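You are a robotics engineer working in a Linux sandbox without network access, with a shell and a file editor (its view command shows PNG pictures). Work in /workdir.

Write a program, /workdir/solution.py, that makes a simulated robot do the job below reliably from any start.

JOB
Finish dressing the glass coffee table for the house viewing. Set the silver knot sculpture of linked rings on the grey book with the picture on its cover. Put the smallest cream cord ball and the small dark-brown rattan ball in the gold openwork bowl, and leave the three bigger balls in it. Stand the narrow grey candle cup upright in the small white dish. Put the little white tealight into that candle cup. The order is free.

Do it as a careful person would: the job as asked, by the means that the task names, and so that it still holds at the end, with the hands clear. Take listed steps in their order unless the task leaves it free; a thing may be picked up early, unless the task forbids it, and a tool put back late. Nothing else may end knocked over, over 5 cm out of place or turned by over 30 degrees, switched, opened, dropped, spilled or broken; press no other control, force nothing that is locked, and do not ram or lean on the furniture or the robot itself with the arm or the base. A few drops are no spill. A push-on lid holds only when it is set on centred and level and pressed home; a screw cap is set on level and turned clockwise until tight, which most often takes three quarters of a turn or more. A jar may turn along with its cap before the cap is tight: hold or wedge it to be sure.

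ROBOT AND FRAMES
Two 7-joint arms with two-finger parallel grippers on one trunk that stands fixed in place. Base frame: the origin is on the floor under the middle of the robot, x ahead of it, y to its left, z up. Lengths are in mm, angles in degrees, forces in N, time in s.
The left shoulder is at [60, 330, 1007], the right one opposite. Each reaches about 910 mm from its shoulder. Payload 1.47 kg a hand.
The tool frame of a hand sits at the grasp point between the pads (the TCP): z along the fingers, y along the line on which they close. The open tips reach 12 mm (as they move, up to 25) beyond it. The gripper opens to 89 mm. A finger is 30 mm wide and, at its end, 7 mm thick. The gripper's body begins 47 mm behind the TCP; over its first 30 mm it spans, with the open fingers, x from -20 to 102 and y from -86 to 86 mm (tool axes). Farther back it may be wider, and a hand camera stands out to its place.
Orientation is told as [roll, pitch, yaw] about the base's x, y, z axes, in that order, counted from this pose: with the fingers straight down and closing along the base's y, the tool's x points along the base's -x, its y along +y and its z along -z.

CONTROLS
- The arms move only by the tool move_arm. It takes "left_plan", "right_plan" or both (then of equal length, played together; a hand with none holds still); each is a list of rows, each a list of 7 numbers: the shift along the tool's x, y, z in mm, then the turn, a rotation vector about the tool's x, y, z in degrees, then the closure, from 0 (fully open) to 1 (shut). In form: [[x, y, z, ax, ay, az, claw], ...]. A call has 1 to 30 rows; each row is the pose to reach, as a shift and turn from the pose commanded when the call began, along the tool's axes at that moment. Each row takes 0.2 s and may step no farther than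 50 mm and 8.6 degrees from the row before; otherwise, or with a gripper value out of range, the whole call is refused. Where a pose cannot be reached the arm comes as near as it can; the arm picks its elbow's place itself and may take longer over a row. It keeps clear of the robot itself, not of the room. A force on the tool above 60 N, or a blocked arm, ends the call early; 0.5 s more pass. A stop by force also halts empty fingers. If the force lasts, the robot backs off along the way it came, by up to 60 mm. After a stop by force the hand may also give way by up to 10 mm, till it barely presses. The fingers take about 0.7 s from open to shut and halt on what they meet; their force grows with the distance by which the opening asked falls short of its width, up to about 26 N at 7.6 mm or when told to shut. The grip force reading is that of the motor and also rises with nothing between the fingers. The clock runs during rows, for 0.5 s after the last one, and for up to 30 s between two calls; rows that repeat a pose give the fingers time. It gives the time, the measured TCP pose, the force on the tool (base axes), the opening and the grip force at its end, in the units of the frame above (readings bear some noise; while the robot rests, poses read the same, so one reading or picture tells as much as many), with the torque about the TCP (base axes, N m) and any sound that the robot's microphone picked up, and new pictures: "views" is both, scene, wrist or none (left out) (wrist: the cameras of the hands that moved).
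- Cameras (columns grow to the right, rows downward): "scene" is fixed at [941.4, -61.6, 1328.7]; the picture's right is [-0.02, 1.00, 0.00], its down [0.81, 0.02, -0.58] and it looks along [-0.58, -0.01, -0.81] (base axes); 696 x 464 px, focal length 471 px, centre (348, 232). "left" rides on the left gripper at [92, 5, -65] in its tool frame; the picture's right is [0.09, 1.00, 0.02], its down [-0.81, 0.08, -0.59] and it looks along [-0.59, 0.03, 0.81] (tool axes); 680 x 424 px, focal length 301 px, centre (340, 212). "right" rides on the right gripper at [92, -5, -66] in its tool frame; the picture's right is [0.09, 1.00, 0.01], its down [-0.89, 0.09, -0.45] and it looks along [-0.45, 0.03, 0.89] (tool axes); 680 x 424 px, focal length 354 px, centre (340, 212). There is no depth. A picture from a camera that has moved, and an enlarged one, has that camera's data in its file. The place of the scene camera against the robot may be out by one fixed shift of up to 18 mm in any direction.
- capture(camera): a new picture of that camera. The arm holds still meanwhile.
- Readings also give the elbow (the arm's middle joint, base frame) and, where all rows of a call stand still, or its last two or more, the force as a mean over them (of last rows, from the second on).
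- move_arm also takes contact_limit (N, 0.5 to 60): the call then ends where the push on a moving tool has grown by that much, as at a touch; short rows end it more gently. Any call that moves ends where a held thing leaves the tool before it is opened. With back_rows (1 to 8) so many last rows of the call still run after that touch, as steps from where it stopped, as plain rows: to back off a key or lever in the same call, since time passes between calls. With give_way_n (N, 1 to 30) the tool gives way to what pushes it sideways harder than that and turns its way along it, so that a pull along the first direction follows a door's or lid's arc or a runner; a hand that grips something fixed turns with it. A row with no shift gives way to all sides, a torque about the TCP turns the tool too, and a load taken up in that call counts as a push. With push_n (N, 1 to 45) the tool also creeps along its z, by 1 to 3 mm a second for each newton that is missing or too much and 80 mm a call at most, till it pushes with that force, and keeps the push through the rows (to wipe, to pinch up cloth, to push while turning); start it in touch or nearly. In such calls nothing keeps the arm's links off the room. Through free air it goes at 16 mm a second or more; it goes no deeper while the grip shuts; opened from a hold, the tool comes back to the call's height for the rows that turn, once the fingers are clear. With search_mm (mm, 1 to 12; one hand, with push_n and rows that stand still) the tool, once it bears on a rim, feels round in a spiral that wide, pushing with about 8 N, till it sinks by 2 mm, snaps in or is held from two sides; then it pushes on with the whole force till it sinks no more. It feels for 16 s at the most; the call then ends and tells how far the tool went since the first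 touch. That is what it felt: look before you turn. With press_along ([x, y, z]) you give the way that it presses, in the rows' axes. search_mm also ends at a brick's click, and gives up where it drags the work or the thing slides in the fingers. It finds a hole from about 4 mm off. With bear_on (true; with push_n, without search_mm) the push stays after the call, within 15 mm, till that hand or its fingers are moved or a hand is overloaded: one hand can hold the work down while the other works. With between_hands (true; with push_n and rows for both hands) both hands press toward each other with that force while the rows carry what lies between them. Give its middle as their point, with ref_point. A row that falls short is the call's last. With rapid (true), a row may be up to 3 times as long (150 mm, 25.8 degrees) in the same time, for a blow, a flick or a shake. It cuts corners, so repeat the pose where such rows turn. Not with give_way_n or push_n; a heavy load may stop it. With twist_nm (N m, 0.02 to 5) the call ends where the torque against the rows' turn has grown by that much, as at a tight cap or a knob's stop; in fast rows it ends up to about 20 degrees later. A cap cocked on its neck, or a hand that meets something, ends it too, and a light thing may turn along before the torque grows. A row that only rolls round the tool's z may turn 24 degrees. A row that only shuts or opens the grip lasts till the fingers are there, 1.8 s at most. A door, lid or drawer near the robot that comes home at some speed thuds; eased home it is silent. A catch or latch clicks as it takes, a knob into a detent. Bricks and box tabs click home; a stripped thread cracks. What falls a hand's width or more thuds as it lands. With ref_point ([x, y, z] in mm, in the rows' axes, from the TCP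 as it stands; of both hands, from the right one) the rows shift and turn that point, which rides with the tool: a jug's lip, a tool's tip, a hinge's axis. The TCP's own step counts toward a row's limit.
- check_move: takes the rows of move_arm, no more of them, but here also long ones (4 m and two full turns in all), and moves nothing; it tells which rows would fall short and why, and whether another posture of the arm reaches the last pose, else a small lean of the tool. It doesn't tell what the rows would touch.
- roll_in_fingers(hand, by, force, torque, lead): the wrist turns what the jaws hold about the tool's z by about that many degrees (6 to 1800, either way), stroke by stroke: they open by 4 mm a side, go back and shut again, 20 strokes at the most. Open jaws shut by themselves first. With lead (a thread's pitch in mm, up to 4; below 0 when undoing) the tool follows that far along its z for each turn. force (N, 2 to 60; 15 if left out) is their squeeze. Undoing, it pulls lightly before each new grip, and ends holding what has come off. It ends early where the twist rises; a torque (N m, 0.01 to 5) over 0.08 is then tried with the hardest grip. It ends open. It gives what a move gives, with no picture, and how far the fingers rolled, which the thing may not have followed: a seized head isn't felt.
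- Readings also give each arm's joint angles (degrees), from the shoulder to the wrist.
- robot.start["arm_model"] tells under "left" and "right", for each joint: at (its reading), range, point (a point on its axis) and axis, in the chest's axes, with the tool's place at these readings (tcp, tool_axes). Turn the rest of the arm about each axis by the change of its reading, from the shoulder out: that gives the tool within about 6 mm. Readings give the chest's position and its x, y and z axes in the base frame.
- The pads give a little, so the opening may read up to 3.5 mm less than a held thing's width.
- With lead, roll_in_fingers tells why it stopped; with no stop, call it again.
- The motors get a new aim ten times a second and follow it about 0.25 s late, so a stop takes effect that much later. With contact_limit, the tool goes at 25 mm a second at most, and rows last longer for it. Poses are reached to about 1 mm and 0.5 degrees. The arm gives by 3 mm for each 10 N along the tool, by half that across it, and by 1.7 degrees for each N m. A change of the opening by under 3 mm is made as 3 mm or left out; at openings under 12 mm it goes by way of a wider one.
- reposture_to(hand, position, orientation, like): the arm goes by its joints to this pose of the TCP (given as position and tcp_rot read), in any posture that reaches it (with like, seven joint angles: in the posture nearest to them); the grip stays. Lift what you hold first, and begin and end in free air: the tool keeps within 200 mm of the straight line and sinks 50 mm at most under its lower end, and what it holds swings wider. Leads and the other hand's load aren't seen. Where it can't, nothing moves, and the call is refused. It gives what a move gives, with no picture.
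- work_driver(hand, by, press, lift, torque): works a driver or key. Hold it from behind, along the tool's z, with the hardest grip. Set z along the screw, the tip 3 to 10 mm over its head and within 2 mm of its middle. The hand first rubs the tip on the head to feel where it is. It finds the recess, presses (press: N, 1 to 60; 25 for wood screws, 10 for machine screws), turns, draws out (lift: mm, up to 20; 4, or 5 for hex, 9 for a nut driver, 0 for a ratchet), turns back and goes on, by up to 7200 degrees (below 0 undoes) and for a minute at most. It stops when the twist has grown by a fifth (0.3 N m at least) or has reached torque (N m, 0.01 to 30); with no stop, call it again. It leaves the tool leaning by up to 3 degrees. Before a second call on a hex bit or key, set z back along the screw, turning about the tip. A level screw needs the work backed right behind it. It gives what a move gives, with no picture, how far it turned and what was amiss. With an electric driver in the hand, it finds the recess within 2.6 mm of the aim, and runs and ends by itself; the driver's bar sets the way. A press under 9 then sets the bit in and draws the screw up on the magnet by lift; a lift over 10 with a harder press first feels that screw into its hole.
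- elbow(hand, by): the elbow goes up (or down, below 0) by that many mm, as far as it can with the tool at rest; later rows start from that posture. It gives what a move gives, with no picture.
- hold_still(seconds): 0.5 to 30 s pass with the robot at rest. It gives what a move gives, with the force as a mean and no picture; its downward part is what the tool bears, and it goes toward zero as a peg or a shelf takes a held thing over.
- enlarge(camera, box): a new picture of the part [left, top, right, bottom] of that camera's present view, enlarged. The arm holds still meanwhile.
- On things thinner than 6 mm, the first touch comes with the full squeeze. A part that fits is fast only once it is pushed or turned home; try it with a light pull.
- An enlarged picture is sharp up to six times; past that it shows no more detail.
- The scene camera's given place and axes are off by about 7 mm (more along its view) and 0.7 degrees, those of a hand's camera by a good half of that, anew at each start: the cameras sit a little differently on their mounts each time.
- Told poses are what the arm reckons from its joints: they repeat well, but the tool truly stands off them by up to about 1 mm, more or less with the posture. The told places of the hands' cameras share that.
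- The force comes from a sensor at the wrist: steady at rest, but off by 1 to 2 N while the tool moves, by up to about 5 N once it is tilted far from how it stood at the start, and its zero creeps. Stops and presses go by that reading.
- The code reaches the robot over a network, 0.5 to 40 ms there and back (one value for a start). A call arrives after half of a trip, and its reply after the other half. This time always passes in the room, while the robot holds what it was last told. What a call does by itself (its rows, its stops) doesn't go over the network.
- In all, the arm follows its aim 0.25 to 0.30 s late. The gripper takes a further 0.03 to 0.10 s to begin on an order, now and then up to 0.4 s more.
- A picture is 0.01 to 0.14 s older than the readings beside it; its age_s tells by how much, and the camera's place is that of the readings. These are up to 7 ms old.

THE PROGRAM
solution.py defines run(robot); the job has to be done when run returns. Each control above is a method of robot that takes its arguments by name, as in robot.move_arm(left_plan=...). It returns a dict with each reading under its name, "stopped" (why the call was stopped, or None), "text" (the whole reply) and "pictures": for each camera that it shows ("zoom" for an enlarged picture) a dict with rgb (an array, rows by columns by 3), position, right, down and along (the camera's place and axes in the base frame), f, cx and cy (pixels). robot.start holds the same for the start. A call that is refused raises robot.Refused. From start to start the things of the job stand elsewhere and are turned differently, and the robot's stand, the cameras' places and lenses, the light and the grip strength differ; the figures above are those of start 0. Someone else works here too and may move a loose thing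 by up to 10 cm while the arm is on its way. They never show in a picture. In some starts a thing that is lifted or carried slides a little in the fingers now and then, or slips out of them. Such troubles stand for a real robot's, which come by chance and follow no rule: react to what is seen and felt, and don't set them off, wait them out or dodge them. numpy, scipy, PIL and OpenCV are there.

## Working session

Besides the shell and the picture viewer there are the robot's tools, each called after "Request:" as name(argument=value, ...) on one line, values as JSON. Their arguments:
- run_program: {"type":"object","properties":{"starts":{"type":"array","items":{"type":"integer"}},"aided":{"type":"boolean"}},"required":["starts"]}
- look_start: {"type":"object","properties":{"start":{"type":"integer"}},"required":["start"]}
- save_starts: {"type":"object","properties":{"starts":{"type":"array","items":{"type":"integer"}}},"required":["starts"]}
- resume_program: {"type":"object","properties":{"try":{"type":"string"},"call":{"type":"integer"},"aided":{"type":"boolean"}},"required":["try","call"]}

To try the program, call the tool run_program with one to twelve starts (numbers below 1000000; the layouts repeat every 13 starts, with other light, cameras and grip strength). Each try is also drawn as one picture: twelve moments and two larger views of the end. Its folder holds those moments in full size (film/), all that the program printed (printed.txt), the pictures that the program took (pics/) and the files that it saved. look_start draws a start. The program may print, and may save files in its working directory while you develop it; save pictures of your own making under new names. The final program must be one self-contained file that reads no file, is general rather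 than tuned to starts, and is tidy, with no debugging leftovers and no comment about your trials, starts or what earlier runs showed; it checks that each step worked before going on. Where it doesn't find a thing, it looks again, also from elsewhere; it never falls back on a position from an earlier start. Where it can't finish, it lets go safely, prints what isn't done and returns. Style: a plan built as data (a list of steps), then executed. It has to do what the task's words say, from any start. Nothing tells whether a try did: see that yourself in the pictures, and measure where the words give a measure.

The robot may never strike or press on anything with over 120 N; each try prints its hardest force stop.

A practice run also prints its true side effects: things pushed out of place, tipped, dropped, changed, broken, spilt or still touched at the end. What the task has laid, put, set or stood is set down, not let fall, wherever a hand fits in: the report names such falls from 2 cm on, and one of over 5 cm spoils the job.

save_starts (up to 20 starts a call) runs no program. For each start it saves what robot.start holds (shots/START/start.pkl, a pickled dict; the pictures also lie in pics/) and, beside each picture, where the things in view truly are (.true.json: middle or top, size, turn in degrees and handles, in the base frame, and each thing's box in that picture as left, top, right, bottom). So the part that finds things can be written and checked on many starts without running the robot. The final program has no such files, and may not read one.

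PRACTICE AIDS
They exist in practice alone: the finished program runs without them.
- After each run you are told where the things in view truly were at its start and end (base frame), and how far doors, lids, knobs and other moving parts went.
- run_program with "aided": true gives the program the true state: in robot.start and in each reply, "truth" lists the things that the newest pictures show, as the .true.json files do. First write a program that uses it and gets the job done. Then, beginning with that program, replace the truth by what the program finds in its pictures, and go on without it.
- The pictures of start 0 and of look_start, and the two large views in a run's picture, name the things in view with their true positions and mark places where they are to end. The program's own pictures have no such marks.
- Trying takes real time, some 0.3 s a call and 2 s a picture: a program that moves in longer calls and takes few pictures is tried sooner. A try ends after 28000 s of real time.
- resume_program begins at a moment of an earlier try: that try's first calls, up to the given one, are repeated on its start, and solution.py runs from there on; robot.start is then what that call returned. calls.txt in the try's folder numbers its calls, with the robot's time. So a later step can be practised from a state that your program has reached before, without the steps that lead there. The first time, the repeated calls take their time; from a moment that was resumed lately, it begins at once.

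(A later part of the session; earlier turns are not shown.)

View /workdir/dev/sheet0.png

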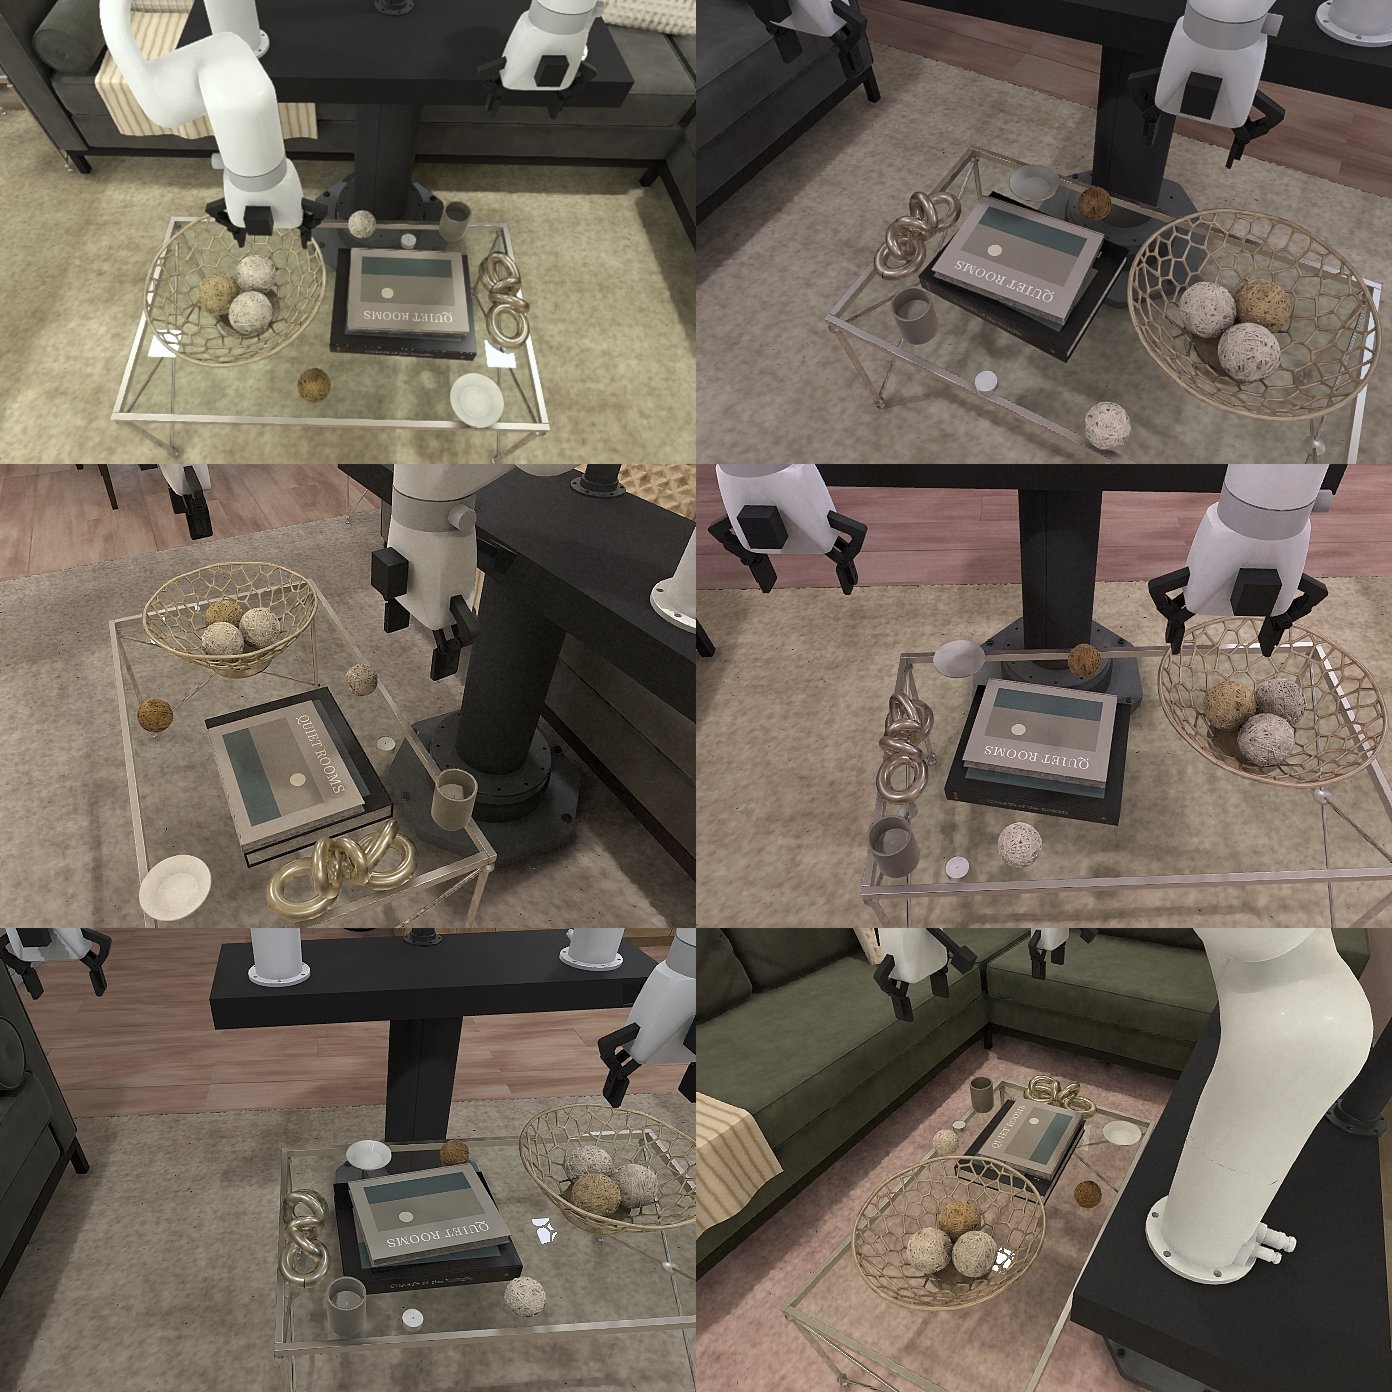

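View /workdir/dev/sheet6.png

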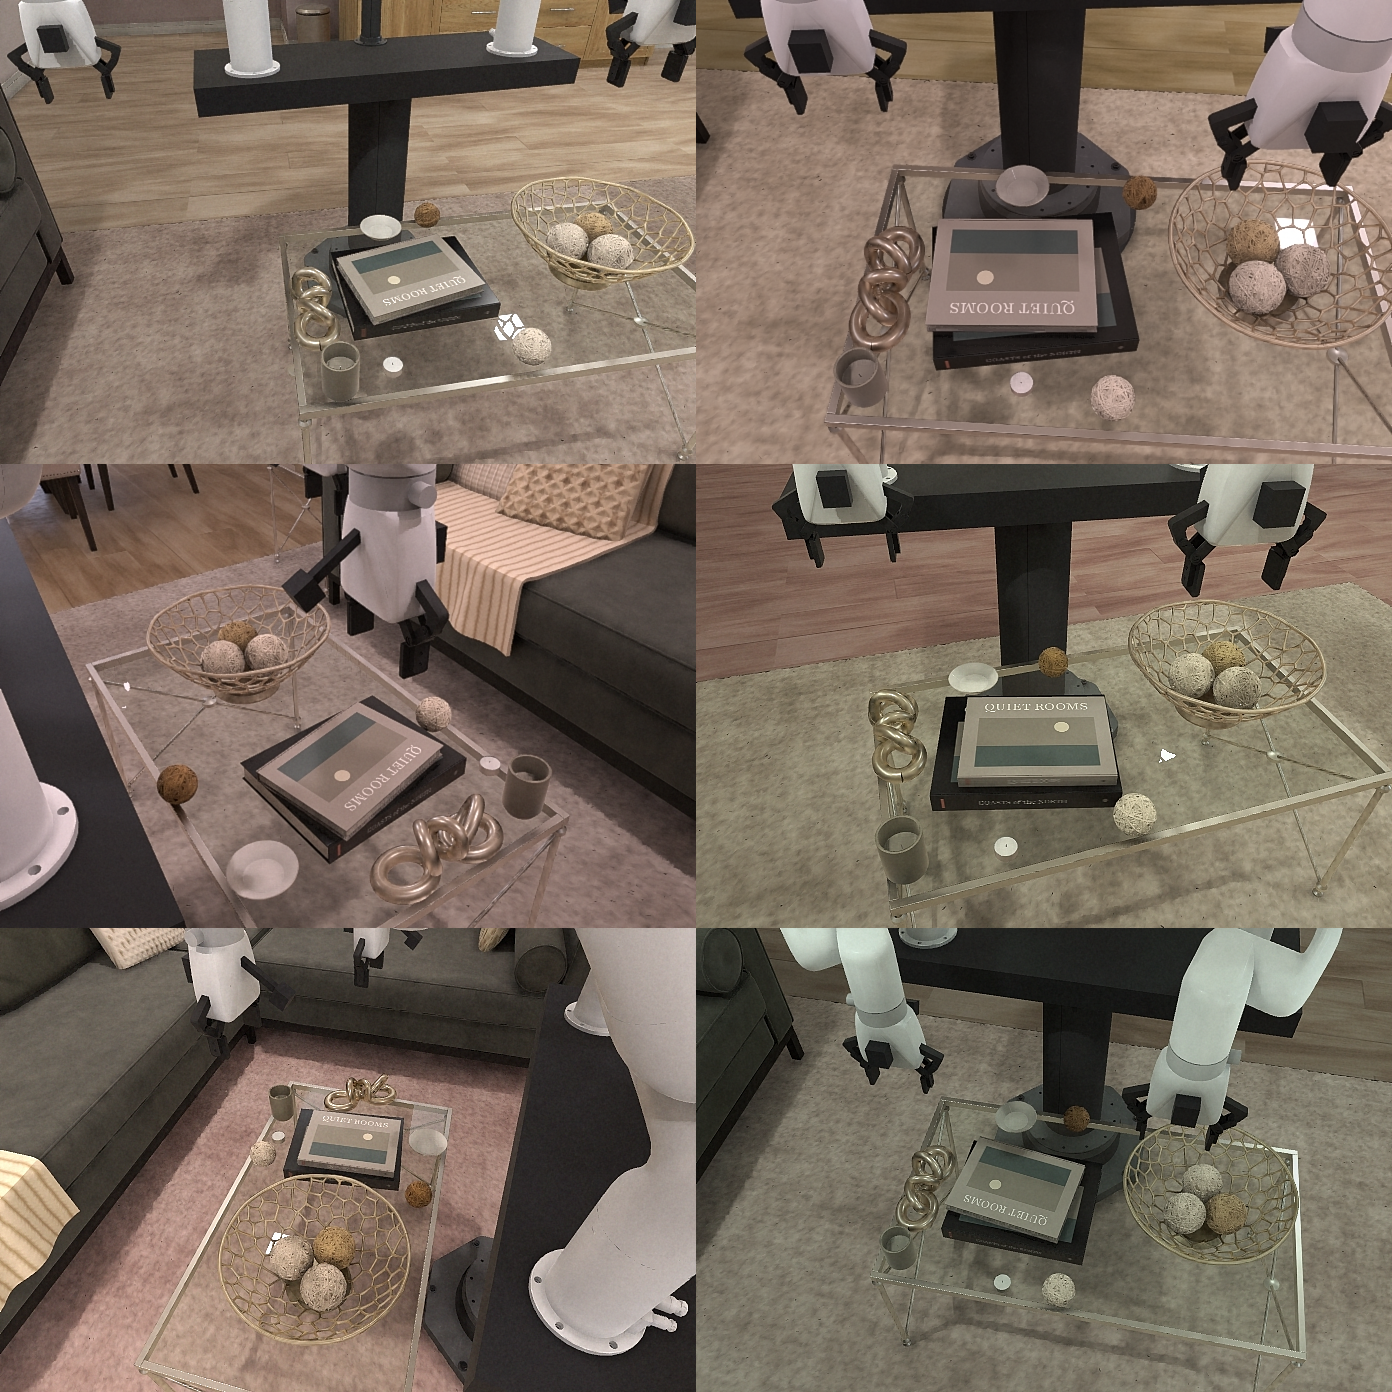

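View /workdir/dev/sheet12.png

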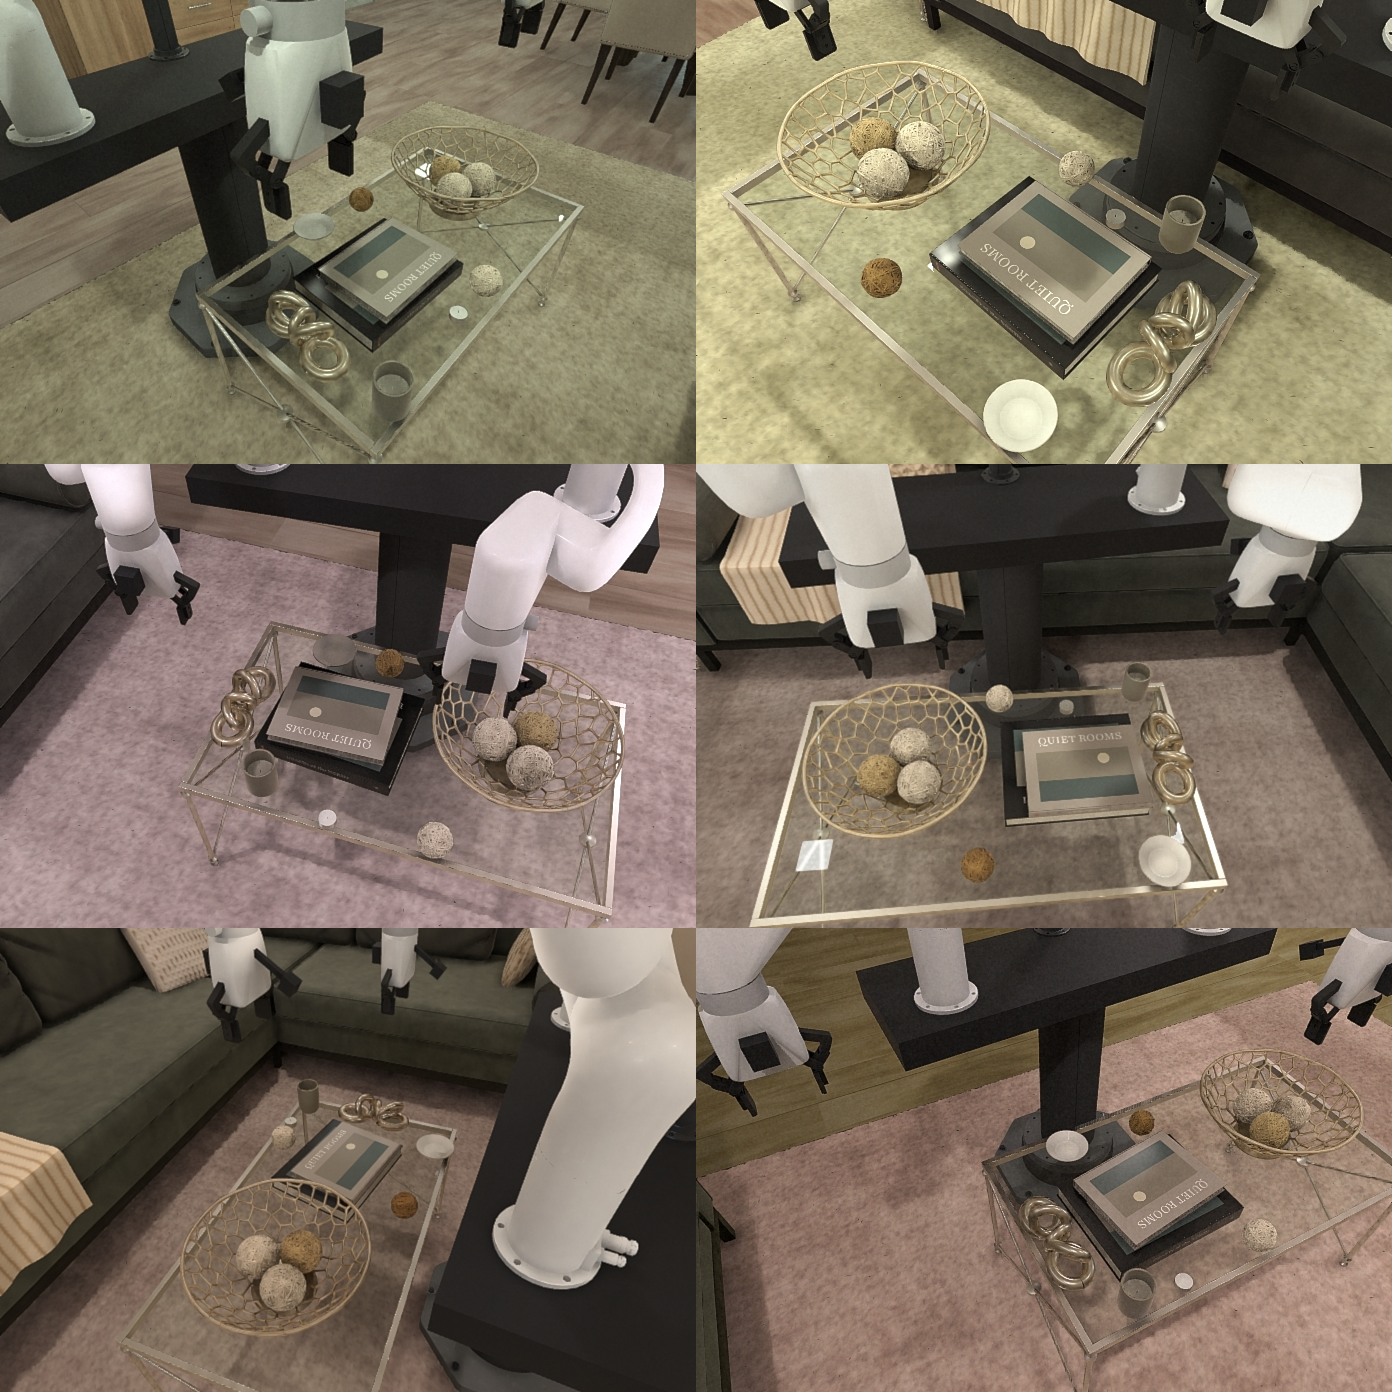

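```bash
cd /workdir; python3 -c "
import json,pickle
names=['knot sculpture','grey design book','black photo book','small cotton cord ball','small rattan ball','narrow candle cup','votive','trinket dish','tealight','openwork bowl','glass coffee table','medium twine ball']
T={}
for s in range(20):
    d={}
    for c in ['left','right','scene']:
        for t in json.load(open(f'shots/{s}/pics/000_{c}.true.json'))['things']: d[t['name']]=t
    T[s]=d
print(set(n for s in T for n in T[s]))
for n in names:
    print(n)
    for s in range(20):
        t=T[s].get(n)
        if t: print('  ',s,t.get('centre',t.get('top')),t['size'],t['yaw'],t.get('tilt'),t.get('foot_top_z'))
for s in range(20):
    p=pickle.load(open(f'shots/{s}/start.pkl','rb'))
    print(s,p['left_position'],p['left_tcp_rot'],p['right_position'],p['right_tcp_rot'],p['chest position'],p['pictures']['scene']['position'],p['pictures']['scene']['along'],[p['pictures'][c]['f'] for c in p['pictures']])
"
```

```text
{'small cotton cord ball', 'black photo book', 'knot sculpture', 'votive', 'trinket dish', 'tealight', 'openwork bowl', 'small rattan ball', 'medium twine ball', 'narrow candle cup', 'medium cotton cord ball', 'glass coffee table', 'black photo book cover', 'grey design book cover', 'grey design book'}
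knot sculpture
   0 [464.0, 248.0, 427.0] [243.0, 104.0, 97.0] 180.0 0 [378.0, 475.0]
   1 [453.0, -276.0, 430.0] [237.0, 101.0, 94.0] -4.0 0 [383.0, 477.0]
   2 [525.0, 264.0, 435.0] [241.0, 103.0, 96.0] 174.0 0 [387.0, 483.0]
   3 [510.0, -250.0, 426.0] [227.0, 97.0, 90.0] -175.0 0 [381.0, 471.0]
   4 [478.0, -313.0, 442.0] [251.0, 107.0, 100.0] -2.0 0 [393.0, 492.0]
   5 [495.0, -246.0, 431.0] [236.0, 100.0, 94.0] 1.0 0 [384.0, 478.0]
   6 [530.0, -289.0, 448.0] [236.0, 101.0, 94.0] -4.0 0 [401.0, 495.0]
   7 [465.0, -263.0, 423.0] [248.0, 106.0, 98.0] -7.0 0 [374.0, 472.0]
   8 [534.0, -301.0, 435.0] [237.0, 101.0, 94.0] 2.0 0 [388.0, 483.0]
   9 [394.0, -315.0, 435.0] [246.0, 105.0, 98.0] 6.0 0 [386.0, 484.0]
   10 [560.0, -289.0, 432.0] [230.0, 98.0, 91.0] -143.0 0 [387.0, 478.0]
   11 [496.0, -241.0, 436.0] [245.0, 104.0, 97.0] 0.0 0 [387.0, 484.0]
   12 [470.0, -206.0, 425.0] [232.0, 99.0, 92.0] 167.0 0 [379.0, 471.0]
   13 [464.0, 248.0, 427.0] [243.0, 104.0, 97.0] 180.0 0 [378.0, 475.0]
   14 [453.0, -276.0, 430.0] [237.0, 101.0, 94.0] -4.0 0 [383.0, 477.0]
   15 [525.0, 264.0, 435.0] [241.0, 103.0, 96.0] 174.0 0 [387.0, 483.0]
   16 [510.0, -250.0, 426.0] [227.0, 97.0, 90.0] -175.0 0 [381.0, 471.0]
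   17 [478.0, -313.0, 442.0] [251.0, 107.0, 100.0] -2.0 0 [393.0, 492.0]
   18 [495.0, -246.0, 431.0] [236.0, 100.0, 94.0] 1.0 0 [384.0, 478.0]
   19 [530.0, -289.0, 448.0] [236.0, 101.0, 94.0] -4.0 0 [401.0, 495.0]
grey design book
   0 [465.0, 34.0, 431.0] [245.0, 189.0, 22.0] -91.0 0 [420.0, 443.0]
   1 [450.0, -72.0, 435.0] [239.0, 185.0, 22.0] -91.0 0 [424.0, 446.0]
   2 [538.0, 71.0, 440.0] [243.0, 188.0, 22.0] 85.0 0 [429.0, 451.0]
   3 [486.0, -17.0, 430.0] [229.0, 177.0, 21.0] -98.0 0 [420.0, 441.0]
   4 [475.0, -87.0, 447.0] [252.0, 195.0, 23.0] -83.0 0 [436.0, 459.0]
   5 [476.0, -49.0, 436.0] [238.0, 184.0, 22.0] -85.0 0 [425.0, 447.0]
   6 [522.0, -93.0, 453.0] [238.0, 184.0, 22.0] -81.0 0 [442.0, 463.0]
   7 [475.0, -64.0, 428.0] [249.0, 193.0, 23.0] -93.0 0 [417.0, 440.0]
   8 [510.0, -108.0, 440.0] [239.0, 185.0, 22.0] -162.0 0 [429.0, 451.0]
   9 [486.0, -77.0, 440.0] [247.0, 191.0, 22.0] 81.0 0 [429.0, 451.0]
   10 [508.0, -83.0, 437.0] [232.0, 179.0, 21.0] -168.0 0 [426.0, 447.0]
   11 [478.0, -40.0, 441.0] [246.0, 191.0, 22.0] -97.0 0 [429.0, 452.0]
   12 [501.0, 17.0, 430.0] [233.0, 181.0, 21.0] -95.0 0 [419.0, 441.0]
   13 [465.0, 34.0, 431.0] [245.0, 189.0, 22.0] -91.0 0 [420.0, 443.0]
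   14 [450.0, -72.0, 435.0] [239.0, 185.0, 22.0] -91.0 0 [424.0, 446.0]
   15 [538.0, 71.0, 440.0] [243.0, 188.0, 22.0] 85.0 0 [429.0, 451.0]
   16 [486.0, -17.0, 430.0] [229.0, 177.0, 21.0] -98.0 0 [420.0, 441.0]
   17 [475.0, -87.0, 447.0] [252.0, 195.0, 23.0] -83.0 0 [436.0, 459.0]
   18 [476.0, -49.0, 436.0] [238.0, 184.0, 22.0] -85.0 0 [425.0, 447.0]
   19 [522.0, -93.0, 453.0] [238.0, 184.0, 22.0] -81.0 0 [442.0, 463.0]
black photo book
   0 [477.0, 26.0, 402.0] [296.0, 236.0, 37.0] 88.0 0 [383.0, 420.0]
   1 [454.0, -61.0, 406.0] [288.0, 230.0, 36.0] 82.0 0 [388.0, 424.0]
   2 [512.0, 51.0, 411.0] [294.0, 234.0, 37.0] -95.0 0 [392.0, 429.0]
   3 [508.0, -17.0, 403.0] [276.0, 220.0, 35.0] 82.0 0 [385.0, 420.0]
   5 [491.0, -27.0, 407.0] [287.0, 229.0, 36.0] 94.0 0 [389.0, 425.0]
   7 [481.0, -40.0, 398.0] [301.0, 240.0, 38.0] 93.0 0 [379.0, 417.0]
   9 [475.0, -94.0, 410.0] [299.0, 238.0, 37.0] 81.0 0 [391.0, 429.0]
   10 [522.0, -87.0, 409.0] [280.0, 223.0, 35.0] -166.0 0 [391.0, 426.0]
   11 [487.0, -21.0, 411.0] [297.0, 237.0, 37.0] 89.0 0 [392.0, 429.0]
   16 [508.0, -17.0, 403.0] [276.0, 220.0, 35.0] 82.0 0 [385.0, 420.0]
   18 [491.0, -27.0, 407.0] [287.0, 229.0, 36.0] 94.0 0 [389.0, 425.0]
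small cotton cord ball
   0 [282.0, -62.0, 415.0] [66.0, 67.0, 67.0] 100.0 17 [373.0, 457.0]
   1 [668.0, 160.0, 419.0] [65.0, 66.0, 66.0] 0.0 17 [378.0, 460.0]
   2 [313.0, -74.0, 422.0] [64.0, 64.0, 64.0] 84.0 17 [382.0, 463.0]
   3 [687.0, -44.0, 416.0] [65.0, 65.0, 66.0] 171.0 17 [375.0, 457.0]
   4 [664.0, 41.0, 428.0] [64.0, 65.0, 65.0] -92.0 17 [388.0, 469.0]
   5 [664.0, 58.0, 420.0] [64.0, 65.0, 65.0] 175.0 17 [379.0, 461.0]
   6 [740.0, 57.0, 437.0] [64.0, 65.0, 65.0] -94.0 30 [390.0, 484.0]
   7 [676.0, 67.0, 409.0] [62.0, 63.0, 63.0] -96.0 17 [369.0, 448.0]
   8 [712.0, -60.0, 424.0] [64.0, 65.0, 65.0] -65.0 17 [383.0, 464.0]
   9 [655.0, 43.0, 422.0] [65.0, 65.0, 65.0] -47.0 17 [381.0, 463.0]
   10 [702.0, 25.0, 422.0] [65.0, 66.0, 66.0] 61.0 17 [381.0, 463.0]
   11 [684.0, 93.0, 423.0] [64.0, 65.0, 65.0] -36.0 17 [382.0, 463.0]
   12 [675.0, 110.0, 415.0] [65.0, 66.0, 66.0] -94.0 17 [374.0, 456.0]
   13 [281.0, -64.0, 415.0] [66.0, 67.0, 67.0] 100.0 17 [373.0, 457.0]
   14 [672.0, 169.0, 419.0] [65.0, 66.0, 66.0] 0.0 30 [371.0, 467.0]
   15 [312.0, -75.0, 422.0] [64.0, 64.0, 64.0] 84.0 17 [382.0, 463.0]
   16 [686.0, -43.0, 416.0] [65.0, 65.0, 66.0] 170.0 17 [375.0, 457.0]
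   17 [673.0, 38.0, 429.0] [64.0, 65.0, 65.0] -91.0 30 [382.0, 476.0]
   18 [663.0, 58.0, 420.0] [64.0, 65.0, 65.0] 174.0 17 [379.0, 461.0]
   19 [732.0, 60.0, 436.0] [64.0, 65.0, 65.0] -94.0 17 [396.0, 477.0]
small rattan ball
   0 [667.0, -151.0, 414.0] [65.0, 65.0, 65.0] 90.0 17 [373.0, 455.0]
   1 [274.0, 2.0, 418.0] [64.0, 64.0, 64.0] -87.0 17 [378.0, 458.0]
   2 [690.0, -166.0, 422.0] [62.0, 62.0, 63.0] 84.0 17 [383.0, 461.0]
   3 [310.0, 53.0, 415.0] [63.0, 64.0, 64.0] -104.0 17 [375.0, 455.0]
   4 [300.0, 14.0, 427.0] [63.0, 63.0, 63.0] 9.0 17 [388.0, 467.0]
   5 [285.0, 54.0, 419.0] [63.0, 63.0, 63.0] 173.0 30 [374.0, 465.0]
   6 [303.0, 35.0, 436.0] [62.0, 63.0, 63.0] 143.0 17 [396.0, 475.0]
   7 [307.0, 159.0, 408.0] [60.0, 61.0, 61.0] -97.0 17 [370.0, 446.0]
   8 [262.0, 10.0, 423.0] [63.0, 63.0, 63.0] 100.0 17 [383.0, 462.0]
   9 [254.0, -1.0, 421.0] [63.0, 63.0, 63.0] 57.0 17 [382.0, 461.0]
   10 [308.0, 2.0, 421.0] [63.0, 64.0, 64.0] 166.0 17 [381.0, 461.0]
   11 [250.0, 48.0, 422.0] [62.0, 63.0, 63.0] 114.0 30 [377.0, 468.0]
   12 [303.0, 185.0, 414.0] [63.0, 64.0, 64.0] -94.0 17 [374.0, 454.0]
   13 [667.0, -151.0, 414.0] [65.0, 65.0, 65.0] 90.0 17 [373.0, 455.0]
   14 [275.0, 3.0, 418.0] [64.0, 64.0, 64.0] -86.0 17 [378.0, 458.0]
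   15 [690.0, -166.0, 422.0] [62.0, 62.0, 63.0] 84.0 17 [383.0, 461.0]
   16 [310.0, 53.0, 415.0] [63.0, 64.0, 64.0] -104.0 17 [375.0, 455.0]
   17 [301.0, 24.0, 428.0] [63.0, 63.0, 63.0] 9.0 30 [382.0, 474.0]
   18 [286.0, 47.0, 420.0] [63.0, 63.0, 63.0] 172.0 47 [375.0, 465.0]
   19 [303.0, 35.0, 436.0] [62.0, 63.0, 63.0] 143.0 17 [396.0, 475.0]
narrow candle cup
   0 [280.0, 156.0, 426.0] [64.0, 62.0, 86.0] -166.0 0 [383.0, 470.0]
   1 [623.0, -176.0, 430.0] [63.0, 61.0, 85.0] 69.0 0 [388.0, 473.0]
   2 [330.0, 251.0, 434.0] [61.0, 60.0, 83.0] 75.0 0 [392.0, 475.0]
   3 [704.0, -224.0, 428.0] [62.0, 61.0, 84.0] -86.0 0 [385.0, 470.0]
   4 [664.0, -252.0, 440.0] [62.0, 60.0, 83.0] 80.0 0 [398.0, 481.0]
   5 [680.0, -137.0, 431.0] [62.0, 60.0, 84.0] -72.0 0 [389.0, 473.0]
   6 [724.0, -281.0, 448.0] [62.0, 60.0, 83.0] -17.0 0 [406.0, 489.0]
   7 [634.0, -280.0, 420.0] [59.0, 58.0, 80.0] -97.0 0 [379.0, 460.0]
   8 [707.0, -290.0, 435.0] [62.0, 60.0, 83.0] -88.0 0 [393.0, 477.0]
   9 [668.0, -296.0, 433.0] [62.0, 60.0, 84.0] -147.0 0 [391.0, 475.0]
   10 [738.0, -150.0, 434.0] [63.0, 61.0, 85.0] -143.0 0 [391.0, 476.0]
   11 [670.0, -236.0, 434.0] [61.0, 60.0, 83.0] -90.0 0 [392.0, 475.0]
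   12 [667.0, -218.0, 426.0] [62.0, 61.0, 84.0] -31.0 0 [384.0, 469.0]
   13 [280.0, 156.0, 426.0] [64.0, 62.0, 86.0] -166.0 0 [383.0, 470.0]
   14 [623.0, -176.0, 430.0] [63.0, 61.0, 85.0] 69.0 0 [388.0, 473.0]
   15 [330.0, 251.0, 434.0] [61.0, 60.0, 83.0] 75.0 0 [392.0, 475.0]
   16 [704.0, -224.0, 428.0] [62.0, 61.0, 84.0] -86.0 0 [385.0, 470.0]
   17 [664.0, -253.0, 440.0] [62.0, 60.0, 83.0] 80.0 0 [398.0, 481.0]
   18 [680.0, -137.0, 431.0] [62.0, 60.0, 84.0] -72.0 0 [389.0, 473.0]
   19 [724.0, -281.0, 448.0] [62.0, 60.0, 83.0] -17.0 0 [406.0, 489.0]
votive
   0 [280.0, 156.0, 387.0] [37.0, 37.0] -166.0 None None
   1 [623.0, -176.0, 392.0] [37.0, 37.0] 69.0 None None
   2 [330.0, 251.0, 396.0] [36.0, 36.0] 75.0 None None
   3 [704.0, -224.0, 389.0] [37.0, 37.0] -86.0 None None
   4 [664.0, -252.0, 402.0] [36.0, 36.0] 80.0 None None
   5 [680.0, -137.0, 393.0] [36.0, 36.0] -72.0 None None
   6 [724.0, -281.0, 410.0] [36.0, 36.0] -17.0 None None
   7 [634.0, -280.0, 383.0] [35.0, 35.0] -97.0 None None
   8 [707.0, -290.0, 397.0] [36.0, 36.0] -88.0 None None
   9 [668.0, -296.0, 395.0] [36.0, 36.0] -147.0 None None
   10 [738.0, -150.0, 395.0] [37.0, 37.0] -143.0 None None
   11 [670.0, -236.0, 396.0] [36.0, 36.0] -90.0 None None
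   12 [667.0, -218.0, 388.0] [37.0, 37.0] -31.0 None None
   13 [280.0, 156.0, 387.0] [37.0, 37.0] -166.0 None None
   14 [623.0, -176.0, 392.0] [37.0, 37.0] 69.0 None None
   15 [330.0, 251.0, 396.0] [36.0, 36.0] 75.0 None None
   16 [704.0, -224.0, 389.0] [37.0, 37.0] -86.0 None None
   17 [664.0, -253.0, 402.0] [36.0, 36.0] 80.0 None None
   18 [680.0, -137.0, 393.0] [36.0, 36.0] -72.0 None None
   19 [724.0, -281.0, 410.0] [36.0, 36.0] -17.0 None None
trinket dish
   0 [684.0, 161.0, 391.0] [51.0, 51.0] -170.0 None None
   1 [260.0, -128.0, 395.0] [51.0, 51.0] -94.0 None None
   2 [742.0, 178.0, 400.0] [49.0, 49.0] -77.0 None None
   3 [306.0, -184.0, 393.0] [50.0, 50.0] 85.0 None None
   4 [271.0, -167.0, 405.0] [50.0, 50.0] -92.0 None None
   5 [290.0, -190.0, 397.0] [50.0, 50.0] -81.0 None None
   6 [311.0, -85.0, 413.0] [50.0, 50.0] -106.0 None None
   7 [274.0, -44.0, 390.0] [96.0, 96.0, 21.0] 6.0 0 [379.0, 400.0]
   8 [309.0, -202.0, 404.0] [100.0, 100.0, 22.0] 77.0 0 [393.0, 415.0]
   9 [265.0, -167.0, 402.0] [100.0, 100.0, 22.0] -85.0 0 [391.0, 413.0]
   10 [333.0, -179.0, 402.0] [101.0, 101.0, 22.0] -121.0 0 [391.0, 414.0]
   11 [267.0, -94.0, 399.0] [50.0, 50.0] -179.0 None None
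   12 [273.0, 39.0, 392.0] [50.0, 50.0] 162.0 None None
   13 [684.0, 161.0, 391.0] [51.0, 51.0] -170.0 None None
   14 [260.0, -128.0, 395.0] [51.0, 51.0] -94.0 None None
   15 [742.0, 178.0, 400.0] [49.0, 49.0] -77.0 None None
   16 [306.0, -184.0, 396.0] [101.0, 101.0, 22.0] 85.0 0 [385.0, 407.0]
   17 [271.0, -167.0, 405.0] [50.0, 50.0] -92.0 None None
   18 [290.0, -190.0, 397.0] [50.0, 50.0] -81.0 None None
   19 [311.0, -85.0, 417.0] [100.0, 100.0, 22.0] -106.0 0 [406.0, 428.0]
tealight
   0 [313.0, 49.0, 391.0] [36.0, 36.0, 16.0] -97.0 0 [383.0, 399.0]
   1 [667.0, -34.0, 396.0] [35.0, 35.0, 16.0] 32.0 0 [388.0, 404.0]
   2 [347.0, 78.0, 400.0] [34.0, 34.0, 15.0] -11.0 0 [392.0, 408.0]
   3 [718.0, -135.0, 393.0] [35.0, 35.0, 16.0] -23.0 0 [385.0, 401.0]
   4 [674.0, -146.0, 406.0] [34.0, 34.0, 15.0] 18.0 0 [398.0, 413.0]
   5 [688.0, -30.0, 397.0] [34.0, 34.0, 15.0] 78.0 0 [389.0, 405.0]
   6 [706.0, -184.0, 414.0] [34.0, 34.0, 15.0] -161.0 0 [406.0, 421.0]
   7 [639.0, -58.0, 387.0] [33.0, 33.0, 15.0] -72.0 0 [379.0, 394.0]
   8 [724.0, -198.0, 401.0] [34.0, 34.0, 15.0] 83.0 0 [393.0, 409.0]
   9 [665.0, -154.0, 399.0] [35.0, 35.0, 15.0] 105.0 0 [391.0, 407.0]
   10 [705.0, -60.0, 399.0] [35.0, 35.0, 16.0] -1.0 0 [391.0, 407.0]
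   11 [683.0, -21.0, 400.0] [34.0, 34.0, 15.0] 153.0 0 [392.0, 408.0]
   12 [666.0, 17.0, 392.0] [35.0, 35.0, 16.0] 126.0 0 [384.0, 400.0]
   13 [313.0, 49.0, 391.0] [36.0, 36.0, 16.0] -97.0 0 [383.0, 399.0]
   14 [667.0, -34.0, 396.0] [35.0, 35.0, 16.0] 32.0 0 [388.0, 404.0]
   15 [347.0, 78.0, 400.0] [34.0, 34.0, 15.0] -11.0 0 [392.0, 408.0]
   16 [718.0, -135.0, 393.0] [35.0, 35.0, 16.0] -23.0 0 [385.0, 401.0]
   17 [674.0, -146.0, 406.0] [34.0, 34.0, 15.0] 18.0 0 [398.0, 413.0]
   18 [688.0, -30.0, 397.0] [34.0, 34.0, 15.0] 78.0 0 [389.0, 405.0]
   19 [706.0, -184.0, 414.0] [34.0, 34.0, 15.0] -161.0 0 [406.0, 421.0]
openwork bowl
   0 [497.0, -310.0, 454.0] [352.0, 343.0, 141.0] -156.0 0 [383.0, 525.0]
   1 [461.0, 295.0, 458.0] [346.0, 338.0, 139.0] 79.0 0 [388.0, 527.0]
   2 [487.0, -288.0, 460.0] [338.0, 330.0, 136.0] -149.0 0 [392.0, 528.0]
   3 [468.0, 334.0, 455.0] [344.0, 335.0, 138.0] 176.0 0 [385.0, 524.0]
   4 [460.0, 260.0, 466.0] [341.0, 332.0, 137.0] -116.0 0 [398.0, 535.0]
   5 [452.0, 317.0, 458.0] [341.0, 333.0, 137.0] -135.0 0 [389.0, 527.0]
   6 [546.0, 297.0, 474.0] [340.0, 332.0, 137.0] 70.0 0 [406.0, 543.0]
   7 [498.0, 327.0, 445.0] [329.0, 321.0, 132.0] 132.0 0 [379.0, 511.0]
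   8 [480.0, 245.0, 462.0] [341.0, 332.0, 137.0] 9.0 0 [393.0, 530.0]
   9 [406.0, 278.0, 460.0] [342.0, 333.0, 137.0] 75.0 0 [391.0, 529.0]
   11 [453.0, 348.0, 460.0] [339.0, 331.0, 136.0] 2.0 0 [392.0, 529.0]
   12 [486.0, 348.0, 454.0] [345.0, 336.0, 139.0] 96.0 0 [384.0, 523.0]
   13 [497.0, -310.0, 454.0] [352.0, 343.0, 141.0] -156.0 0 [383.0, 525.0]
   14 [461.0, 295.0, 458.0] [346.0, 338.0, 139.0] 79.0 0 [388.0, 527.0]
   15 [487.0, -288.0, 460.0] [338.0, 330.0, 136.0] -149.0 0 [392.0, 528.0]
   17 [460.0, 260.0, 466.0] [341.0, 332.0, 137.0] -116.0 0 [398.0, 535.0]
   18 [452.0, 317.0, 458.0] [341.0, 333.0, 137.0] -135.0 0 [389.0, 527.0]
   19 [546.0, 297.0, 474.0] [340.0, 332.0, 137.0] 70.0 0 [406.0, 543.0]
glass coffee table
   0 [489.0, -122.0, 194.0] [861.0, 491.0, 378.0] 90.0 0 [5.0, 383.0]
   1 [452.0, 90.0, 201.0] [850.0, 485.0, 374.0] -94.0 0 [14.0, 388.0]
   3 [486.0, 128.0, 197.0] [858.0, 489.0, 377.0] -86.0 0 [9.0, 385.0]
   14 [452.0, 90.0, 201.0] [850.0, 485.0, 374.0] -94.0 0 [14.0, 388.0]
   18 [461.0, 123.0, 201.0] [859.0, 490.0, 377.0] -89.0 0 [12.0, 389.0]
medium twine ball
   0 [498.0, -359.0, 458.0] [87.0, 87.0, 88.0] -159.0 45 [384.0, 532.0]
   1 [420.0, 321.0, 462.0] [85.0, 86.0, 86.0] 75.0 45 [389.0, 534.0]
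   2 [495.0, -335.0, 464.0] [83.0, 84.0, 84.0] -152.0 45 [393.0, 535.0]
   3 [447.0, 291.0, 458.0] [85.0, 85.0, 86.0] 173.0 45 [386.0, 531.0]
   4 [493.0, 225.0, 470.0] [84.0, 85.0, 85.0] -119.0 45 [399.0, 542.0]
   5 [471.0, 273.0, 462.0] [84.0, 85.0, 85.0] -138.0 45 [390.0, 534.0]
   6 [510.0, 328.0, 478.0] [84.0, 84.0, 85.0] 67.0 45 [407.0, 550.0]
   7 [455.0, 311.0, 449.0] [81.0, 82.0, 82.0] 129.0 45 [380.0, 518.0]
   8 [491.0, 292.0, 466.0] [84.0, 85.0, 85.0] 5.0 45 [394.0, 537.0]
   10 [423.0, 228.0, 465.0] [85.0, 86.0, 86.0] 176.0 45 [392.0, 538.0]
   11 [469.0, 392.0, 464.0] [84.0, 84.0, 84.0] -1.0 45 [393.0, 536.0]
   12 [440.0, 361.0, 457.0] [85.0, 86.0, 86.0] 92.0 45 [385.0, 530.0]
   13 [498.0, -359.0, 458.0] [87.0, 87.0, 88.0] -159.0 45 [384.0, 532.0]
   14 [420.0, 321.0, 462.0] [85.0, 86.0, 86.0] 75.0 45 [389.0, 534.0]
   15 [495.0, -335.0, 464.0] [83.0, 84.0, 84.0] -152.0 45 [393.0, 535.0]
   16 [447.0, 291.0, 458.0] [85.0, 85.0, 86.0] 173.0 45 [386.0, 531.0]
   17 [493.0, 225.0, 470.0] [84.0, 85.0, 85.0] -119.0 45 [399.0, 542.0]
   18 [471.0, 273.0, 462.0] [84.0, 85.0, 85.0] -138.0 45 [390.0, 534.0]
   19 [510.0, 328.0, 478.0] [84.0, 84.0, 85.0] 67.0 45 [407.0, 550.0]
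0 [343.8, 186.5, 826.9] [-0.1, 0.0, 0.0] [541.3, -201.9, 736.9] [0.0, 0.0, 0.0] [-0.0, -0.0, 1006.7] [ 941.4  -61.6 1328.7] [-0.5802 -0.012  -0.8144] [471.0, 354.4, 300.9]
1 [434.2, 160.4, 754.5] [0.0, 0.0, 0.0] [496.6, -315.1, 792.4] [-0.1, 0.1, 0.0] [-0.0, -0.1, 1007.0] [ 968.7  199.3 1208.8] [-0.5804 -0.2514 -0.7745] [564.9, 320.4, 282.9]
2 [403.7, 226.3, 744.7] [0.0, 0.0, 0.0] [548.9, -173.7, 765.5] [0.0, 0.0, 0.0] [-0.2, 0.1, 1007.0] [ 695.5  642.2 1116.3] [-0.3386 -0.6457 -0.6844] [544.7, 311.6, 301.1]
3 [615.6, 178.2, 774.5] [0.0, 0.0, 0.0] [528.1, -293.8, 772.8] [0.0, 0.0, 0.0] [0.1, 0.1, 1007.0] [1064.1    4.1 1221.1] [-0.6395 -0.0178 -0.7686] [581.7, 318.3, 294.9]
4 [646.4, 122.2, 813.6] [-0.1, -0.1, 0.0] [295.0, -654.0, 831.3] [0.1, 0.0, 0.1] [-0.2, 0.1, 1007.0] [1160.3 -282.2 1192. ] [-0.7468  0.0676 -0.6616] [536.4, 326.9, 303.9]
5 [582.1, 142.7, 836.8] [-0.1, -0.1, 0.1] [534.3, -236.1, 775.9] [0.0, 0.0, 0.1] [-0.1, -0.2, 1007.1] [  91.8  704.8 1177.3] [ 0.3158 -0.6448 -0.696 ] [448.3, 320.3, 292.8]
6 [622.4, 216.7, 862.9] [0.0, 0.0, 0.0] [306.0, -645.6, 799.4] [0.1, 0.1, 0.0] [-0.0, 0.1, 1007.1] [1251.  -386.4 1104.8] [-0.7889  0.1963 -0.5824] [502.4, 305.4, 293.4]
7 [607.1, 205.1, 798.4] [0.0, -0.1, -0.1] [430.8, -252.8, 752.2] [0.0, 0.0, -0.1] [-0.1, 0.0, 1007.1] [1004.1  -53.5 1276.5] [-0.5928  0.0353 -0.8046] [637.4, 312.6, 314.4]
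8 [626.8, 155.8, 767.2] [0.0, 0.0, -0.1] [447.4, -275.3, 766.6] [0.0, -0.1, 0.0] [0.0, 0.1, 1007.1] [ 141.8 -732.6 1099.7] [ 0.4205  0.6974 -0.5804] [608.4, 284.8, 294.8]
9 [629.3, 121.0, 795.5] [-0.1, 0.0, 0.0] [412.0, -312.4, 759.2] [0.0, -0.1, 0.0] [0.0, 0.1, 1007.0] [1136.9 -189.  1087.3] [-0.7543  0.1368 -0.6421] [544.3, 345.1, 342.2]
10 [628.2, 127.5, 838.9] [-0.1, 0.0, 0.2] [545.4, -275.6, 780.5] [0.1, 0.0, -0.1] [-0.0, -0.0, 1007.1] [ 238.7  631.6 1223. ] [ 0.2433 -0.6235 -0.743 ] [441.0, 310.8, 313.4]
11 [593.4, 242.0, 838.5] [0.0, 0.0, 0.0] [509.7, -227.7, 761.8] [0.0, 0.0, 0.1] [0.1, -0.0, 1006.9] [1216.9  173.  1577.4] [-0.5824 -0.1295 -0.8025] [637.4, 297.3, 296.7]
12 [574.0, 284.2, 835.7] [0.0, 0.1, 0.0] [579.1, -273.9, 814.3] [0.0, 0.1, 0.0] [0.1, -0.1, 1007.0] [ 856.  -559.8 1078.9] [-0.4746  0.6079 -0.6366] [442.3, 297.1, 308.3]
13 [341.9, 191.2, 800.3] [0.0, 0.0, 0.0] [600.7, -262.0, 778.4] [0.0, 0.0, 0.0] [-0.0, 0.0, 1006.9] [ 881.8  379.1 1205.1] [-0.4637 -0.4013 -0.7899] [580.5, 290.7, 323.8]
14 [615.7, 178.8, 769.4] [-0.1, -0.1, -0.1] [535.4, -350.6, 745.0] [-0.1, -0.1, 0.0] [-0.1, -0.1, 1007.0] [1201.   139.  1483.2] [-0.6083 -0.1508 -0.7792] [637.4, 294.1, 319.7]
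15 [493.6, 335.0, 766.9] [0.0, 0.0, -0.1] [550.8, -213.2, 831.1] [0.0, 0.0, -0.1] [-0.1, 0.0, 1006.9] [1000.8 -112.4 1305.1] [-0.6134  0.1135 -0.7816] [477.6, 332.0, 289.0]
16 [605.2, 132.5, 839.2] [0.0, 0.1, -0.1] [462.4, -241.3, 755.9] [0.0, 0.0, 0.0] [0.0, 0.0, 1006.8] [ 123.1  735.2 1209.8] [ 0.2959 -0.6705 -0.6803] [455.1, 313.8, 290.3]
17 [571.5, 138.9, 820.0] [0.0, 0.0, 0.0] [294.9, -654.1, 807.4] [0.0, 0.0, 0.0] [-0.1, 0.1, 1007.1] [ 943.3 -575.3 1280.4] [-0.5765  0.3138 -0.7544] [502.6, 329.7, 328.9]
18 [573.4, 156.0, 744.8] [0.0, 0.0, 0.0] [333.9, -204.8, 834.2] [-0.1, 0.1, 0.0] [0.0, 0.1, 1007.0] [1048.  -150.5 1144.9] [-0.6774  0.1779 -0.7138] [504.1, 286.1, 327.6]
19 [622.2, 162.8, 827.7] [0.0, 0.0, 0.1] [369.8, -278.1, 807.5] [0.0, 0.0, 0.0] [-0.1, 0.0, 1007.0] [1211.6  240.4 1102.2] [-0.7605 -0.3232 -0.5631] [604.3, 308.5, 345.2]
```

```bash
cd /workdir; cat > dev/base.py <<'EOF'
import numpy as np, cv2, pickle, json
from scipy.spatial.transform import Rotation as Rot
DOWN = np.diag([-1.0, 1.0, -1.0])
def orient(yaw=0., pitch=0., roll=0.):
    return Rot.from_euler('xyz', [roll, pitch, yaw], degrees=True).as_matrix() @ DOWN
def project(p, X):
    d = np.asarray(X, float) - p['position']
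    z = d @ p['along']
    return np.stack([p['cx'] + p['f'] * (d @ p['right']) / z, p['cy'] + p['f'] * (d @ p['down']) / z], -1)
class Rig:
    def __init__(s, robot):
        s.robot = robot; s.last = robot.start; s.claw = {'left': 0., 'right': 0.}; s.truth = {}; s.note(robot.start)
    def note(s, r):
        if 'left_position' in r: s.last = r
        t = r.get('truth')
        if t:
            if isinstance(t, dict): t = t.get('things', t)
            for x in t: s.truth[x['name']] = x
        return r
    def pose(s, h):
        r = s.last[h + '_tcp_rot']
        return np.array(s.last[h + '_position']), orient(r[2], r[1], r[0])
    def rows(s, h, p, R=None, claw=None, step=40., turn=8.):
        p0, R0 = s.pose(h)
        if R is None: R = R0
        d = R0.T @ (np.asarray(p, float) - p0); w = Rot.from_matrix(R0.T @ R).as_rotvec(degrees=True)
        n = int(max(1, np.ceil(np.linalg.norm(d) / step), np.ceil(np.linalg.norm(w) / turn)))
        c = s.claw[h] if claw is None else claw
        return [[*map(float, d * i / n), *map(float, w * i / n), float(c)] for i in range(1, n + 1)]
    def go(s, h, p, R=None, claw=None, step=40., turn=8., **kw):
        if R is None: R = s.pose(h)[1]
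        if claw is not None: s.claw[h] = claw
        while True:
            rows = s.rows(h, p, R, claw, step, turn)
            r = s.note(s.robot.move_arm(**{h + '_plan': rows[:30]}, **kw))
            if len(rows) <= 30 or r['stopped']: break
        if r['stopped']: print('stopped', r['stopped'])
        return r
    def grip(s, h, claw, n=1, **kw):
        s.claw[h] = claw
        return s.note(s.robot.move_arm(**{h + '_plan': [[0, 0, 0, 0, 0, 0, claw]] * n}, **kw))
    def show(s, h, tag=''):
        r = s.last
        print(tag, 't', r['t'], r[h + '_position'], r[h + '_tcp_rot'], 'F', r[h + '_contact_force'], 'T', r[h + '_ft_torque'], 'w', r[h + '_width'], r[h + '_finger_force'])
    def cap(s, cam):
        return s.note(s.robot.capture(camera=cam))['pictures'][cam]
    def zoom(s, cam, pic, X, half):
        u = project(pic, X); k = half * pic['f'] / ((np.asarray(X) - pic['position']) @ pic['along'])
        H, W = pic['rgb'].shape[:2]
        box = [int(max(0, u[0] - k * 1.5)), int(max(0, u[1] - k)), int(min(W, u[0] + k * 1.5)), int(min(H, u[1] + k))]
        r = s.note(s.robot.enlarge(camera=cam, box=box))
        return r['pictures']['zoom']
    def at(s, n):
        t = s.truth[n]; return np.array(t.get('centre', t.get('top')))
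EOF
cat > dev/e1.py <<'EOF'
def run(robot):
    g = Rig(robot)
    print(type(robot.start['truth']), list(g.truth))
    print([a for a in dir(robot) if not a.startswith('_')])
    h = 'right'
    cup = g.at('narrow candle cup'); knot = g.at('knot sculpture'); tea = g.at('tealight'); dish = g.at('trinket dish')
    sc = robot.start['pictures']['scene']
    for X, half in ((cup, 70), (knot, 130), (tea, 30), (dish, 60)):
        z = g.zoom('scene', sc, X, half)
        print({k: (v if k != 'rgb' else v.shape) for k, v in z.items()})
    for X, half, dz in ((cup + [70, 0, 0], 70, 110), (knot, 130, 150), (tea, 30, 100), (dish, 60, 150)):
        r = g.go(h, [X[0], X[1], 620], orient(0))
        r = g.go(h, X + [0, 0, dz], orient(0), views='wrist')
        print(r['text']); print(list(r))
        if X is not knot: g.zoom(h, r['pictures'][h], cup if dz == 110 else X, half)
        g.go(h, [X[0], X[1], 620], orient(0))
    g.go(h, [560, -230, 620], orient(0))
    for c in (0, .3, .5, .6, .8, 1.):
        g.grip(h, c); g.show(h, f'claw {c}')
        if c in (0, .6, 1.):
            g.zoom('scene', sc, g.pose(h)[0] + [0, 0, 20], 80); g.cap(h)
    g.grip(h, .6)
    g.go(h, [560, -230, 620], orient(90))
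    g.zoom('scene', sc, g.pose(h)[0] + [0, 0, 20], 80)
    print(robot.check_move(right_plan=[[-500, 0, 200, 0, 0, 0, 0]]))
    print(robot.check_move(right_plan=[[-50, 0, 20, 0, 0, 0, 0]]))
    print(robot.hold_still(seconds=0.5)['text'])
EOF
cat dev/base.py dev/e1.py > solution.py
```

```text
(no output)
```

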